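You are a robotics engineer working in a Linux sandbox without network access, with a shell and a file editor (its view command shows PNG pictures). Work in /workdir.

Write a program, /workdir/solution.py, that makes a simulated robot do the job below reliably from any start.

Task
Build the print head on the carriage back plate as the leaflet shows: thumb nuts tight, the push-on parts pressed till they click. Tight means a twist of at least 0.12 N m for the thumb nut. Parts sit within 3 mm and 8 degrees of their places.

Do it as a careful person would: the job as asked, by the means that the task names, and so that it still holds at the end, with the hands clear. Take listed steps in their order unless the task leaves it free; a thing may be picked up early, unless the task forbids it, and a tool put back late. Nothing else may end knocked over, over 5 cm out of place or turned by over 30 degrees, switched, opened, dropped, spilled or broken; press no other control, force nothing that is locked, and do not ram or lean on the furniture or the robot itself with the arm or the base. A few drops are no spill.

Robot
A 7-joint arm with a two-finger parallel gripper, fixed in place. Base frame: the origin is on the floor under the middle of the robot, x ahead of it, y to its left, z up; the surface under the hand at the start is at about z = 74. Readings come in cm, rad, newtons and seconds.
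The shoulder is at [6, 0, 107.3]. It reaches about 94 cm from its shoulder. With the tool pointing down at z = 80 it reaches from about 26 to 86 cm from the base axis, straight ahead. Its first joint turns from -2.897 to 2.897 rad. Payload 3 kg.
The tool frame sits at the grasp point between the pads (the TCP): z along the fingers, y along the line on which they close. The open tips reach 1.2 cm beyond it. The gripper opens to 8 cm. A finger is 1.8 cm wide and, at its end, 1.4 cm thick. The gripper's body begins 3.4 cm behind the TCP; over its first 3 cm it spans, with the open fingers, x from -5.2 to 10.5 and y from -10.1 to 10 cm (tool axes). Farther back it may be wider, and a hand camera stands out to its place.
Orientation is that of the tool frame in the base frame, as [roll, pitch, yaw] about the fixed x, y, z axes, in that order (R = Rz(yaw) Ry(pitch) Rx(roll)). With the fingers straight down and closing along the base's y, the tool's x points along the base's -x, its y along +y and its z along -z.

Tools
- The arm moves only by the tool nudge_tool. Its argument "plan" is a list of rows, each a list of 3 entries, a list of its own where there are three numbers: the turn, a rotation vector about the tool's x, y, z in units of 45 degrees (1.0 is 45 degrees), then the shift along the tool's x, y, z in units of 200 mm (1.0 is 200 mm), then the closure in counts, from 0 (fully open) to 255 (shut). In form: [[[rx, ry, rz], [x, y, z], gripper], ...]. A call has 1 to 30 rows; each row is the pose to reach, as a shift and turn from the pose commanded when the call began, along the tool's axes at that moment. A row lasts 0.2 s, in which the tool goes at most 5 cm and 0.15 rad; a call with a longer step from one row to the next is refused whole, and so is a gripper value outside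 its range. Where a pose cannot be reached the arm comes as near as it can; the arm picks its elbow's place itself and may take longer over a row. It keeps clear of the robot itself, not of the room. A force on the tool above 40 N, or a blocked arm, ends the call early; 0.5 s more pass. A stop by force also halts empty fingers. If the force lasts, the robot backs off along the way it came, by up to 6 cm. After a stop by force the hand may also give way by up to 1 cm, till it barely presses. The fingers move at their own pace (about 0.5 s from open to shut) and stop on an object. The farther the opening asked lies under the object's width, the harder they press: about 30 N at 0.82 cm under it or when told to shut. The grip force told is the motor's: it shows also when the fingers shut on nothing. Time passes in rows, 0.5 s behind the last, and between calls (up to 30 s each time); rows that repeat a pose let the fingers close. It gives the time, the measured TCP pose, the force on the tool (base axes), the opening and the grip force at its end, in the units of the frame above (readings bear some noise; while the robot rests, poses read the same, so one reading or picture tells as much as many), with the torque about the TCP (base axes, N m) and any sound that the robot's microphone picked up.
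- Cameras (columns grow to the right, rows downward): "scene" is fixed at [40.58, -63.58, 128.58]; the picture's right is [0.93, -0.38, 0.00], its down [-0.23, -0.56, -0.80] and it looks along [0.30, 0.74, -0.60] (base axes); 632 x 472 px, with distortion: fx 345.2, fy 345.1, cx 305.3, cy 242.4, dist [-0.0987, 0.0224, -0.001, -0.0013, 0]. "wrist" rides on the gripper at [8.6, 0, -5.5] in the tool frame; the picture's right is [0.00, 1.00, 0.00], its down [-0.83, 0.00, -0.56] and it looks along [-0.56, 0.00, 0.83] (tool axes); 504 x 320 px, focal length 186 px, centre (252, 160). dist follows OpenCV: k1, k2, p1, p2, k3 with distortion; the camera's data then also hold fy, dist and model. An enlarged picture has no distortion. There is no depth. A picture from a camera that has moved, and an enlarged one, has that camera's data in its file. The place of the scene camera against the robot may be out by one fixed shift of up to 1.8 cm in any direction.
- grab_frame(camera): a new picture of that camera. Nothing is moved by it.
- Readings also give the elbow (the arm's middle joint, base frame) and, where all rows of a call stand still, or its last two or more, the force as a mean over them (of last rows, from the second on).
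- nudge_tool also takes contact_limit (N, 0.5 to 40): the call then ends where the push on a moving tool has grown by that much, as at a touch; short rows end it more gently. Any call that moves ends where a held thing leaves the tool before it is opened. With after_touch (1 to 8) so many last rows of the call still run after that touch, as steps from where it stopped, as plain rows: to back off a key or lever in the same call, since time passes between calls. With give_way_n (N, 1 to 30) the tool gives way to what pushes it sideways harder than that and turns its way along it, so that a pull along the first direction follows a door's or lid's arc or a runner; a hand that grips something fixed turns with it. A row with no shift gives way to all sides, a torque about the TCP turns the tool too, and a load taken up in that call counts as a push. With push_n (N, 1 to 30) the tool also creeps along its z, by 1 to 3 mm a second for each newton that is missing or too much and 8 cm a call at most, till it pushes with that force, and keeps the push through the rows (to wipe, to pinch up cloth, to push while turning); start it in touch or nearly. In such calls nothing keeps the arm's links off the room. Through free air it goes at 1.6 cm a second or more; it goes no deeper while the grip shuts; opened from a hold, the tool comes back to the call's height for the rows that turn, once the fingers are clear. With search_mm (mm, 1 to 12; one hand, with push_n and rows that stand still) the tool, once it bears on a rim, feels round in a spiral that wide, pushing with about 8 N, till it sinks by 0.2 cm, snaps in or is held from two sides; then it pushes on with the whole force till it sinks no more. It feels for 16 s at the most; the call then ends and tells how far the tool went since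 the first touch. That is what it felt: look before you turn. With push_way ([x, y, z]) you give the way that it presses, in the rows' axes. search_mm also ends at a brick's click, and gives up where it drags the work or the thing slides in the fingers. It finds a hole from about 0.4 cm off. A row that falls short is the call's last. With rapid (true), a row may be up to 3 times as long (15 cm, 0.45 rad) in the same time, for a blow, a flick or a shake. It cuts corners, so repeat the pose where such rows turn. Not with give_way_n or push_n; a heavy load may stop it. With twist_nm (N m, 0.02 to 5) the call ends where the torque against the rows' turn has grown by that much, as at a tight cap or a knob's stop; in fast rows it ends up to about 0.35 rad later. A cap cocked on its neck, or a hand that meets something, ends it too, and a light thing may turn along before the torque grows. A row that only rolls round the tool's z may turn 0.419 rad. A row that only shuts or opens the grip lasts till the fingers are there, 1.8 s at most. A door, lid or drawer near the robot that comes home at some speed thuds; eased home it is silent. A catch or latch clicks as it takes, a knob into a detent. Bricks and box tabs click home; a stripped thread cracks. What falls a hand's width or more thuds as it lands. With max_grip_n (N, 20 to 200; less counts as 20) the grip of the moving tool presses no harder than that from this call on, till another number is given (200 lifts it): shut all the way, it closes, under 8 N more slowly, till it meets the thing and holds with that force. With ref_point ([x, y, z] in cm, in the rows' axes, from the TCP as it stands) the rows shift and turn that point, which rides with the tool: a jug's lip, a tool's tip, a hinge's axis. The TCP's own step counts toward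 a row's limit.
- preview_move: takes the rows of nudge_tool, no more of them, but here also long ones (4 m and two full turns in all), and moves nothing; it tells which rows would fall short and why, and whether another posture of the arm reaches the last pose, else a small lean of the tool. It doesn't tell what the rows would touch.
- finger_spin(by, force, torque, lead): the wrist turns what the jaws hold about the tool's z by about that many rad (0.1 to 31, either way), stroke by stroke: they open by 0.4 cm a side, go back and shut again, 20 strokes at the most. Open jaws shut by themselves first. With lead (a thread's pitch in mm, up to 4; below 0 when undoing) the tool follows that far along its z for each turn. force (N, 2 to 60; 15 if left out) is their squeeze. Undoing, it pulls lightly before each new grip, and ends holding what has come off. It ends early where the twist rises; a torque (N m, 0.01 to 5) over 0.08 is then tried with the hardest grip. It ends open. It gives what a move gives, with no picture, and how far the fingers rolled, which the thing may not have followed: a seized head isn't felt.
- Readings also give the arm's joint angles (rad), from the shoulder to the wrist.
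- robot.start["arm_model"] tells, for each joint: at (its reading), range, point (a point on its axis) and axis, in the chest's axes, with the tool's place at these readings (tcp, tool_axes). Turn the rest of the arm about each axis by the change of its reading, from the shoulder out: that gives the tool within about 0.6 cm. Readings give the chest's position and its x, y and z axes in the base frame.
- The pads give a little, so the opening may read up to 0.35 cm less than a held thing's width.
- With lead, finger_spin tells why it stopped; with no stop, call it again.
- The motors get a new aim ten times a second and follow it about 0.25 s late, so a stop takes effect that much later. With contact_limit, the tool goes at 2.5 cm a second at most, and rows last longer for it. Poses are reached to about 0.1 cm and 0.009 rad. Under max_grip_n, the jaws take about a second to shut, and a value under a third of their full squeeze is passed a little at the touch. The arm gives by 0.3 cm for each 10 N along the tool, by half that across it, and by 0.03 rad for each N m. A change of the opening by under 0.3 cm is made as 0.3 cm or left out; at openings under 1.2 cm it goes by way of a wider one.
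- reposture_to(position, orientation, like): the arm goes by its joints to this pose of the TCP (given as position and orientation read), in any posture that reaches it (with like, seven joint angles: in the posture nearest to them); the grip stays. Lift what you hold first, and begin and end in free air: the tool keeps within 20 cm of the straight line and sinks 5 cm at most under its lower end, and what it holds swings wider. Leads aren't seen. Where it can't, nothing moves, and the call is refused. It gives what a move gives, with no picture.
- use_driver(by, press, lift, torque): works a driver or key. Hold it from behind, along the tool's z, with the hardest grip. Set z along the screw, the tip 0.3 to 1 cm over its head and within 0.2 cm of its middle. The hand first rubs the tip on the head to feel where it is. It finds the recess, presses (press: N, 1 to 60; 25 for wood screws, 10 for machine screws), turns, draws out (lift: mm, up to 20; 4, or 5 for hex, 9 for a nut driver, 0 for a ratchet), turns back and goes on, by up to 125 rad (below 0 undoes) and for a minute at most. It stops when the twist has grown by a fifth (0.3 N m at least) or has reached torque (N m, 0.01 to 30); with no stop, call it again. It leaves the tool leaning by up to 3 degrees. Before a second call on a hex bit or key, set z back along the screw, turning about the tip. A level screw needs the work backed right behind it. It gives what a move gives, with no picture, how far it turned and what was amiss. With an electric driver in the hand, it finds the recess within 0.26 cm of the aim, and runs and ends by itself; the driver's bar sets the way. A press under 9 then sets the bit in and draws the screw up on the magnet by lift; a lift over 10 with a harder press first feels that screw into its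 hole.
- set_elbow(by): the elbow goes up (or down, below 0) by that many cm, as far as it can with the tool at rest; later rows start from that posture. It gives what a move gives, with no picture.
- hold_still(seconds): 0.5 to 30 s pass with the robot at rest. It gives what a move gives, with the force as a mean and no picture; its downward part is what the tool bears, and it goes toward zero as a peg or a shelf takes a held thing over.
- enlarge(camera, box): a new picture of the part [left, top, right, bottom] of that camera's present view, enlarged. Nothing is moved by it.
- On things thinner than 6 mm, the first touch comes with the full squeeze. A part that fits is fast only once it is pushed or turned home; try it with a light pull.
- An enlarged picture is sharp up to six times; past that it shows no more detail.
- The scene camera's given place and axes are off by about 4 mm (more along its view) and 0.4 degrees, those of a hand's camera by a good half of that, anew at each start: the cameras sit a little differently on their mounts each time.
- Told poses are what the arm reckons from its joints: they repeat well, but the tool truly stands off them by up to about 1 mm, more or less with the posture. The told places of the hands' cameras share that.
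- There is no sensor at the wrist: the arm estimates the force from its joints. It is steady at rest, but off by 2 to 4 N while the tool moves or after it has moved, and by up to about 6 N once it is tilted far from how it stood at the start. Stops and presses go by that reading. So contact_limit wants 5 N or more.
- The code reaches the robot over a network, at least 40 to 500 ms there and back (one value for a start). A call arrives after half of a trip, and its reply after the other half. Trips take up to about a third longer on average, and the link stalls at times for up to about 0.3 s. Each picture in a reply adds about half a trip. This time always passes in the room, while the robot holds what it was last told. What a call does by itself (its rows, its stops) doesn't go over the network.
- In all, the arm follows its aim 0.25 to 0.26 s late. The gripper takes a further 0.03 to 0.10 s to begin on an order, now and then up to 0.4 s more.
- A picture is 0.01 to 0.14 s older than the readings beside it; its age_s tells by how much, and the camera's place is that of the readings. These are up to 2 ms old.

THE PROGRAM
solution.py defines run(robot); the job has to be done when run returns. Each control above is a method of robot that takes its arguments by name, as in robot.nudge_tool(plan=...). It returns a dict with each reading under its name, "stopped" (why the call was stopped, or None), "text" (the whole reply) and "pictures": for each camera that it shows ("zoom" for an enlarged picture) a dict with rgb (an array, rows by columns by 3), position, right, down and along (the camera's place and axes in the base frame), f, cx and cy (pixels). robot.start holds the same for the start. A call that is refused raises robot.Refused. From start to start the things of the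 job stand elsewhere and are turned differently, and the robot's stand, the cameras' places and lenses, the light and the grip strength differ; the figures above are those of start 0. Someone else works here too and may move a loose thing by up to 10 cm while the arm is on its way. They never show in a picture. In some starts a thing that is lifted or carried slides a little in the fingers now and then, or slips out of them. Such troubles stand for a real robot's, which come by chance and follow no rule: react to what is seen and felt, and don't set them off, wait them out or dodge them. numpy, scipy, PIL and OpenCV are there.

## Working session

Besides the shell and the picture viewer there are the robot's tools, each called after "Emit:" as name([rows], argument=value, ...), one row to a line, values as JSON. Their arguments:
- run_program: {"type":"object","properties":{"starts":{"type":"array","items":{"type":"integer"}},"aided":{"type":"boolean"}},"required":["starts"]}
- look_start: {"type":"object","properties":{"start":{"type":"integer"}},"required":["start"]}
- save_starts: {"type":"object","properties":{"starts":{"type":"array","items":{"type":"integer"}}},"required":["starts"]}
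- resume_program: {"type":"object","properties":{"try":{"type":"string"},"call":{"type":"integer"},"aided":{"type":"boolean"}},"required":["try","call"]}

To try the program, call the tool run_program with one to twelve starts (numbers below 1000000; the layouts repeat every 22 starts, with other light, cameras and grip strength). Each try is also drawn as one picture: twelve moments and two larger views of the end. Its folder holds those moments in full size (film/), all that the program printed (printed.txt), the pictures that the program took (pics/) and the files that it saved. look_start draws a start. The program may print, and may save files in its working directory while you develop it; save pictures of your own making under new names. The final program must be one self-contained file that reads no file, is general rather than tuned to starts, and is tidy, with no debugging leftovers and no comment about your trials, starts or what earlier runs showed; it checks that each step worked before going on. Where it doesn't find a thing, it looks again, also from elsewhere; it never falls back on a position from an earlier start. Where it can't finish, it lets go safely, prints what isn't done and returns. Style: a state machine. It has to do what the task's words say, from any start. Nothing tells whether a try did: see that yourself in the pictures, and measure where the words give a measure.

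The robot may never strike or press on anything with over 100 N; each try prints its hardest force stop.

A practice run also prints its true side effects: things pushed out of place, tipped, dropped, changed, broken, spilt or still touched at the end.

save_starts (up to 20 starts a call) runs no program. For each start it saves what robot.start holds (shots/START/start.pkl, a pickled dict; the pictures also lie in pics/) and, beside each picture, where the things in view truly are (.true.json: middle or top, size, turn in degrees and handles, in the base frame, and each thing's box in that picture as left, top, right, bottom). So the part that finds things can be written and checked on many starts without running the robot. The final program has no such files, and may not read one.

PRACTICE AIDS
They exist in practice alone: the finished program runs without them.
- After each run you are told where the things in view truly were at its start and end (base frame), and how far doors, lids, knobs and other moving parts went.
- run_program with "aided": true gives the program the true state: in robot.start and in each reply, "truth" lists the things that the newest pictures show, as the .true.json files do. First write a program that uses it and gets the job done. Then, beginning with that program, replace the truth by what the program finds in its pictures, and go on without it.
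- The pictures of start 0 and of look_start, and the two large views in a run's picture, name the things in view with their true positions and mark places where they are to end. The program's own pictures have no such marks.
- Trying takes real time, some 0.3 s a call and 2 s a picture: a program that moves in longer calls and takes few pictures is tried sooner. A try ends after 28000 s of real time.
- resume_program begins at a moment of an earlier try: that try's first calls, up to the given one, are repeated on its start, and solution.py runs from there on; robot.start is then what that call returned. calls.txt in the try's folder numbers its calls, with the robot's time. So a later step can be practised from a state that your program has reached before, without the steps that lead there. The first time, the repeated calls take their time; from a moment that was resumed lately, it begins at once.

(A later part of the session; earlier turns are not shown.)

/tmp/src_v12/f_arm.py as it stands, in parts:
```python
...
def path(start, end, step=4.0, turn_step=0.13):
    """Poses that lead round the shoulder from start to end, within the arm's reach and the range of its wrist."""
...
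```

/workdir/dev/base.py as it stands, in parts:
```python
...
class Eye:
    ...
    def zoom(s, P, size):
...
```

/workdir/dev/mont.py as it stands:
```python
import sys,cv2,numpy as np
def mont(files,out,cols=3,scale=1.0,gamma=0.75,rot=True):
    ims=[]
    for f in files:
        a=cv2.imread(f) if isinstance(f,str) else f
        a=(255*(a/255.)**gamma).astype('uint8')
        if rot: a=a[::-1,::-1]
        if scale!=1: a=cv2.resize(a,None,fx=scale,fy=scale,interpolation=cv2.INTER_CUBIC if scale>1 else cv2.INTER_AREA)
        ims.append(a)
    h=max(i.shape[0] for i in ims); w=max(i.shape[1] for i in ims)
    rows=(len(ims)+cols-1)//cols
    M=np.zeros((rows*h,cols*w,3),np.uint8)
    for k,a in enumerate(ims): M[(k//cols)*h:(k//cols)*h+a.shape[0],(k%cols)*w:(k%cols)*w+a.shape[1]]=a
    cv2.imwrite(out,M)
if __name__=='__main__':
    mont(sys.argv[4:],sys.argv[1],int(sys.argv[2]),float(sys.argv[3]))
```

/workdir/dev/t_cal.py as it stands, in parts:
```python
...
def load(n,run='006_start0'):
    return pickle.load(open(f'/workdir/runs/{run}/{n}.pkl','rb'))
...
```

View /workdir/runs/053_start252/film.png

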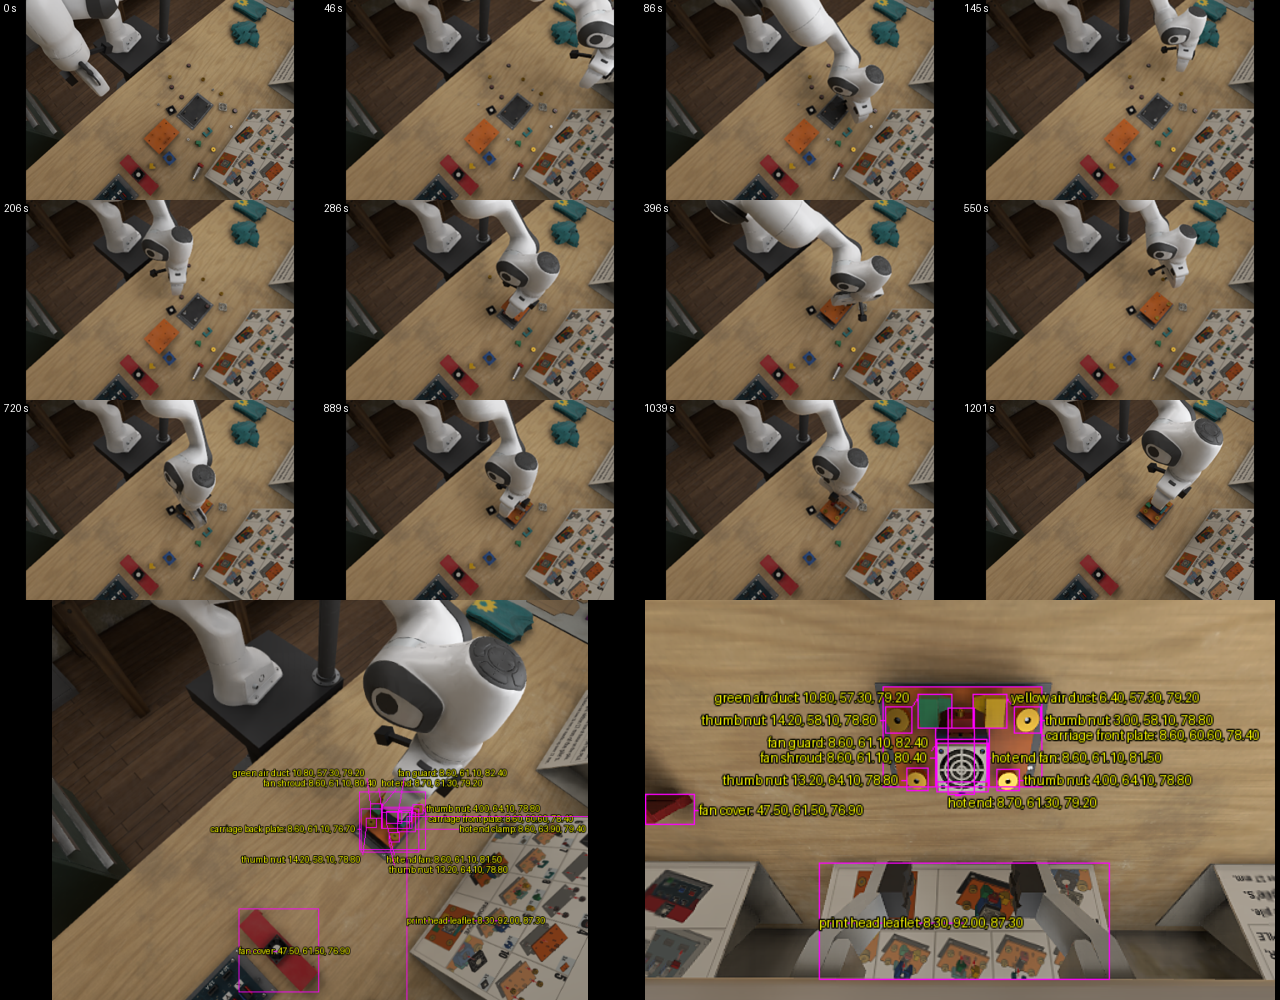

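```bash
cd /workdir && ls runs/053_start252/pics | wc -l; grep -cE "enlarge|grab" runs/053_start252/calls.txt; cat runs/053_start252/pics/$(ls runs/053_start252/pics | grep json | sed -n 30p); echo
cat > /tmp/scans.py <<'EOF'
import glob,json,os
for r in sorted(glob.glob('/workdir/runs/053_start*')):
    calls=[l.split() for l in open(r+'/calls.txt')]
    pics={int(os.path.basename(p).split('_')[0]):json.load(open(p)) for p in glob.glob(r+'/pics/*zoom.json')}
    n=sum(c[-1]=='enlarge' for c in calls)
    print(r[-3:],len(pics),'of',n, sorted(pics)[:3],sorted(pics)[-3:])
EOF
python3 /tmp/scans.py
```

```text
212
104
{"position": [9.0, 51.96, 88.38], "right": [-0.7007, -0.7134, 0.0054], "down": [-0.5903, 0.5839, 0.5573], "along": [-0.4008, 0.3874, -0.8302], "f": 988.5, "cx": 249.6, "cy": 111.7, "age_s": 0.045}
218 94 of 94 [2, 3, 5] [606, 612, 620]
219 100 of 100 [2, 3, 5] [633, 639, 647]
240 91 of 91 [2, 3, 5] [642, 648, 656]
241 94 of 94 [2, 3, 5] [618, 625, 632]
248 100 of 100 [2, 3, 5] [662, 668, 676]
249 87 of 87 [2, 3, 5] [594, 600, 608]
250 90 of 90 [2, 3, 5] [590, 596, 603]
251 101 of 101 [2, 3, 5] [659, 665, 672]
252 102 of 102 [2, 3, 8] [675, 681, 688]
253 90 of 90 [2, 3, 5] [593, 599, 606]
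```

```bash
cd /workdir && cat > /tmp/scans.py <<'EOF'
import glob,json,os
import numpy as np
from collections import Counter
for r in sorted(glob.glob('/workdir/runs/053_start*')):
    calls=[l.split() for l in open(r+'/calls.txt')]
    idx=[i for i,c in enumerate(calls) if c[-1]=='enlarge']
    ps=sorted(glob.glob(r+'/pics/*zoom.json'),key=lambda p:int(os.path.basename(p).split('_')[0]))
    P=[json.load(open(p)) for p in ps]
    scan=[abs(p['position'][2]-99)<1 and abs(p['cx']-252)<2 and p['cy']>250 and p['f']<380 for p in P]
    first=next(i for i in range(10,len(P)) if not scan[i] and any(scan[:i]) and sum(scan[:i])>=6)
    late=[(os.path.basename(ps[i])[:3],calls[idx[i]][1],os.path.basename(ps[i-1])[:3],idx[i]-idx[i-1]-1) for i in range(first,len(P)) if scan[i] and not scan[i-1]]
    print(r[-3:],'scans',sum(scan),'searches after the survey (pic, time, pic before, calls between):',late)
EOF
python3 /tmp/scans.py
```

```text
218 scans 11 searches after the survey (pic, time, pic before, calls between): []
219 scans 12 searches after the survey (pic, time, pic before, calls between): [('101', '118.9', '099', 1)]
240 scans 10 searches after the survey (pic, time, pic before, calls between): []
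241 scans 12 searches after the survey (pic, time, pic before, calls between): []
248 scans 10 searches after the survey (pic, time, pic before, calls between): [('147', '160.9', '145', 1)]
249 scans 9 searches after the survey (pic, time, pic before, calls between): []
250 scans 11 searches after the survey (pic, time, pic before, calls between): []
251 scans 12 searches after the survey (pic, time, pic before, calls between): []
252 scans 12 searches after the survey (pic, time, pic before, calls between): [('522', '907.8', '520', 1)]
253 scans 9 searches after the survey (pic, time, pic before, calls between): []
```

```bash
cd /workdir && python3 dev/mont.py /tmp/m53.png 3 1 runs/053_start219/pics/099_zoom.png runs/053_start248/pics/145_zoom.png runs/053_start252/pics/520_zoom.png runs/053_start219/pics/101_zoom.png runs/053_start248/pics/147_zoom.png runs/053_start252/pics/522_zoom.png; cmp solution.py runs/053_start253/solution.py && echo "solution.py is the file that ran"; sed -n 1,30p solution.py; grep -nE "#.*(start [0-9]|trial|run [0-9]|earlier)" solution.py
```

```text
solution.py is the file that ran
"""Builds the print head on the carriage back plate, part by part as the leaflet shows.

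Everything is found with the hand camera, by fitting models of the parts to the edges in its pictures. The robot
finds the back plate and surveys the bench round it. Then, for each step of the leaflet, it takes a part, looks how
that sits in the fingers, lowers it onto its pins, presses or screws it home and looks whether it is on its seat.
A part that lies badly is first set down in the open; one that is gone or has been dropped is looked for anew.

The state machine is the class Job at the end of the file.
"""

import math
from dataclasses import dataclass, replace
from functools import cache, cached_property, lru_cache
from itertools import combinations, product

import cv2
import numpy as np
from scipy import ndimage
from scipy.spatial import ConvexHull
from scipy.spatial.transform import Rotation

# ----------------------------------------------------------------------------------------------
# Rigid poses as 4 x 4 matrices; lengths in cm, angles in rad
# ----------------------------------------------------------------------------------------------

X, Y, Z = np.eye(3)
FULL_TURN = 2 * math.pi


def pose(position=(0, 0, 0), rotvec=(0, 0, 0)):
```

View /tmp/m53.png

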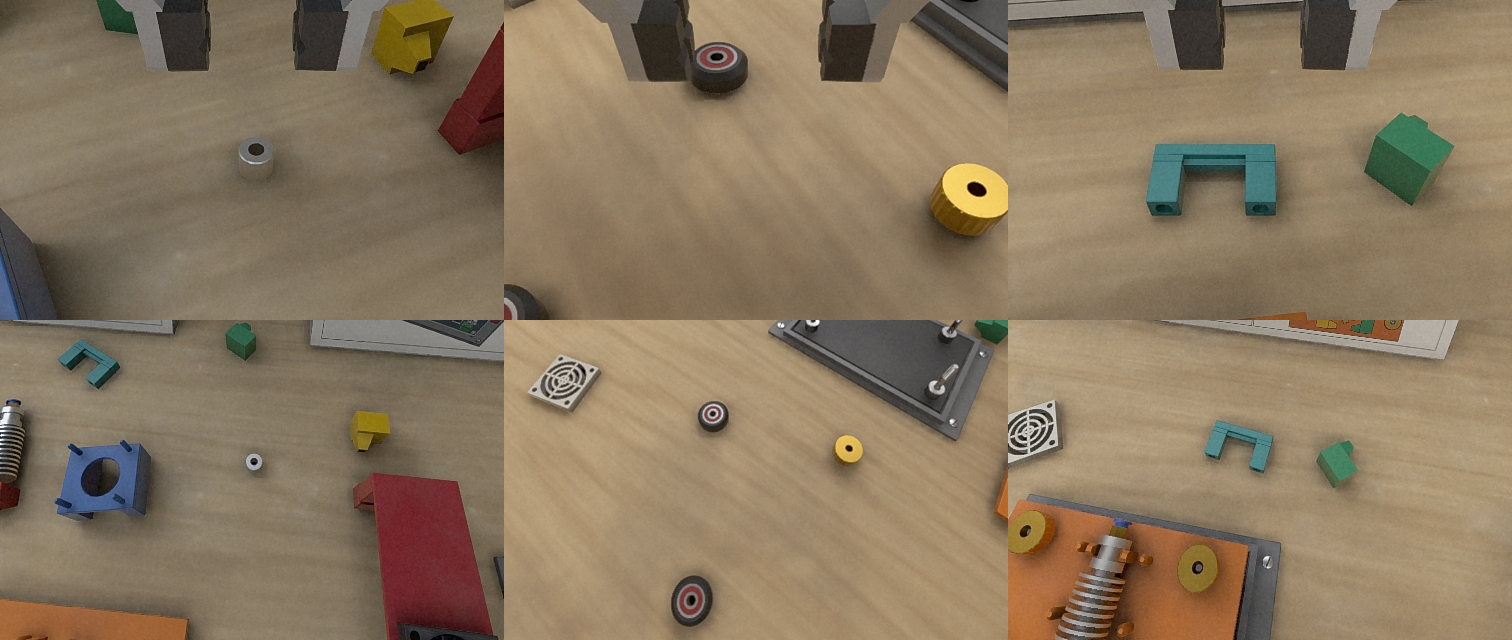

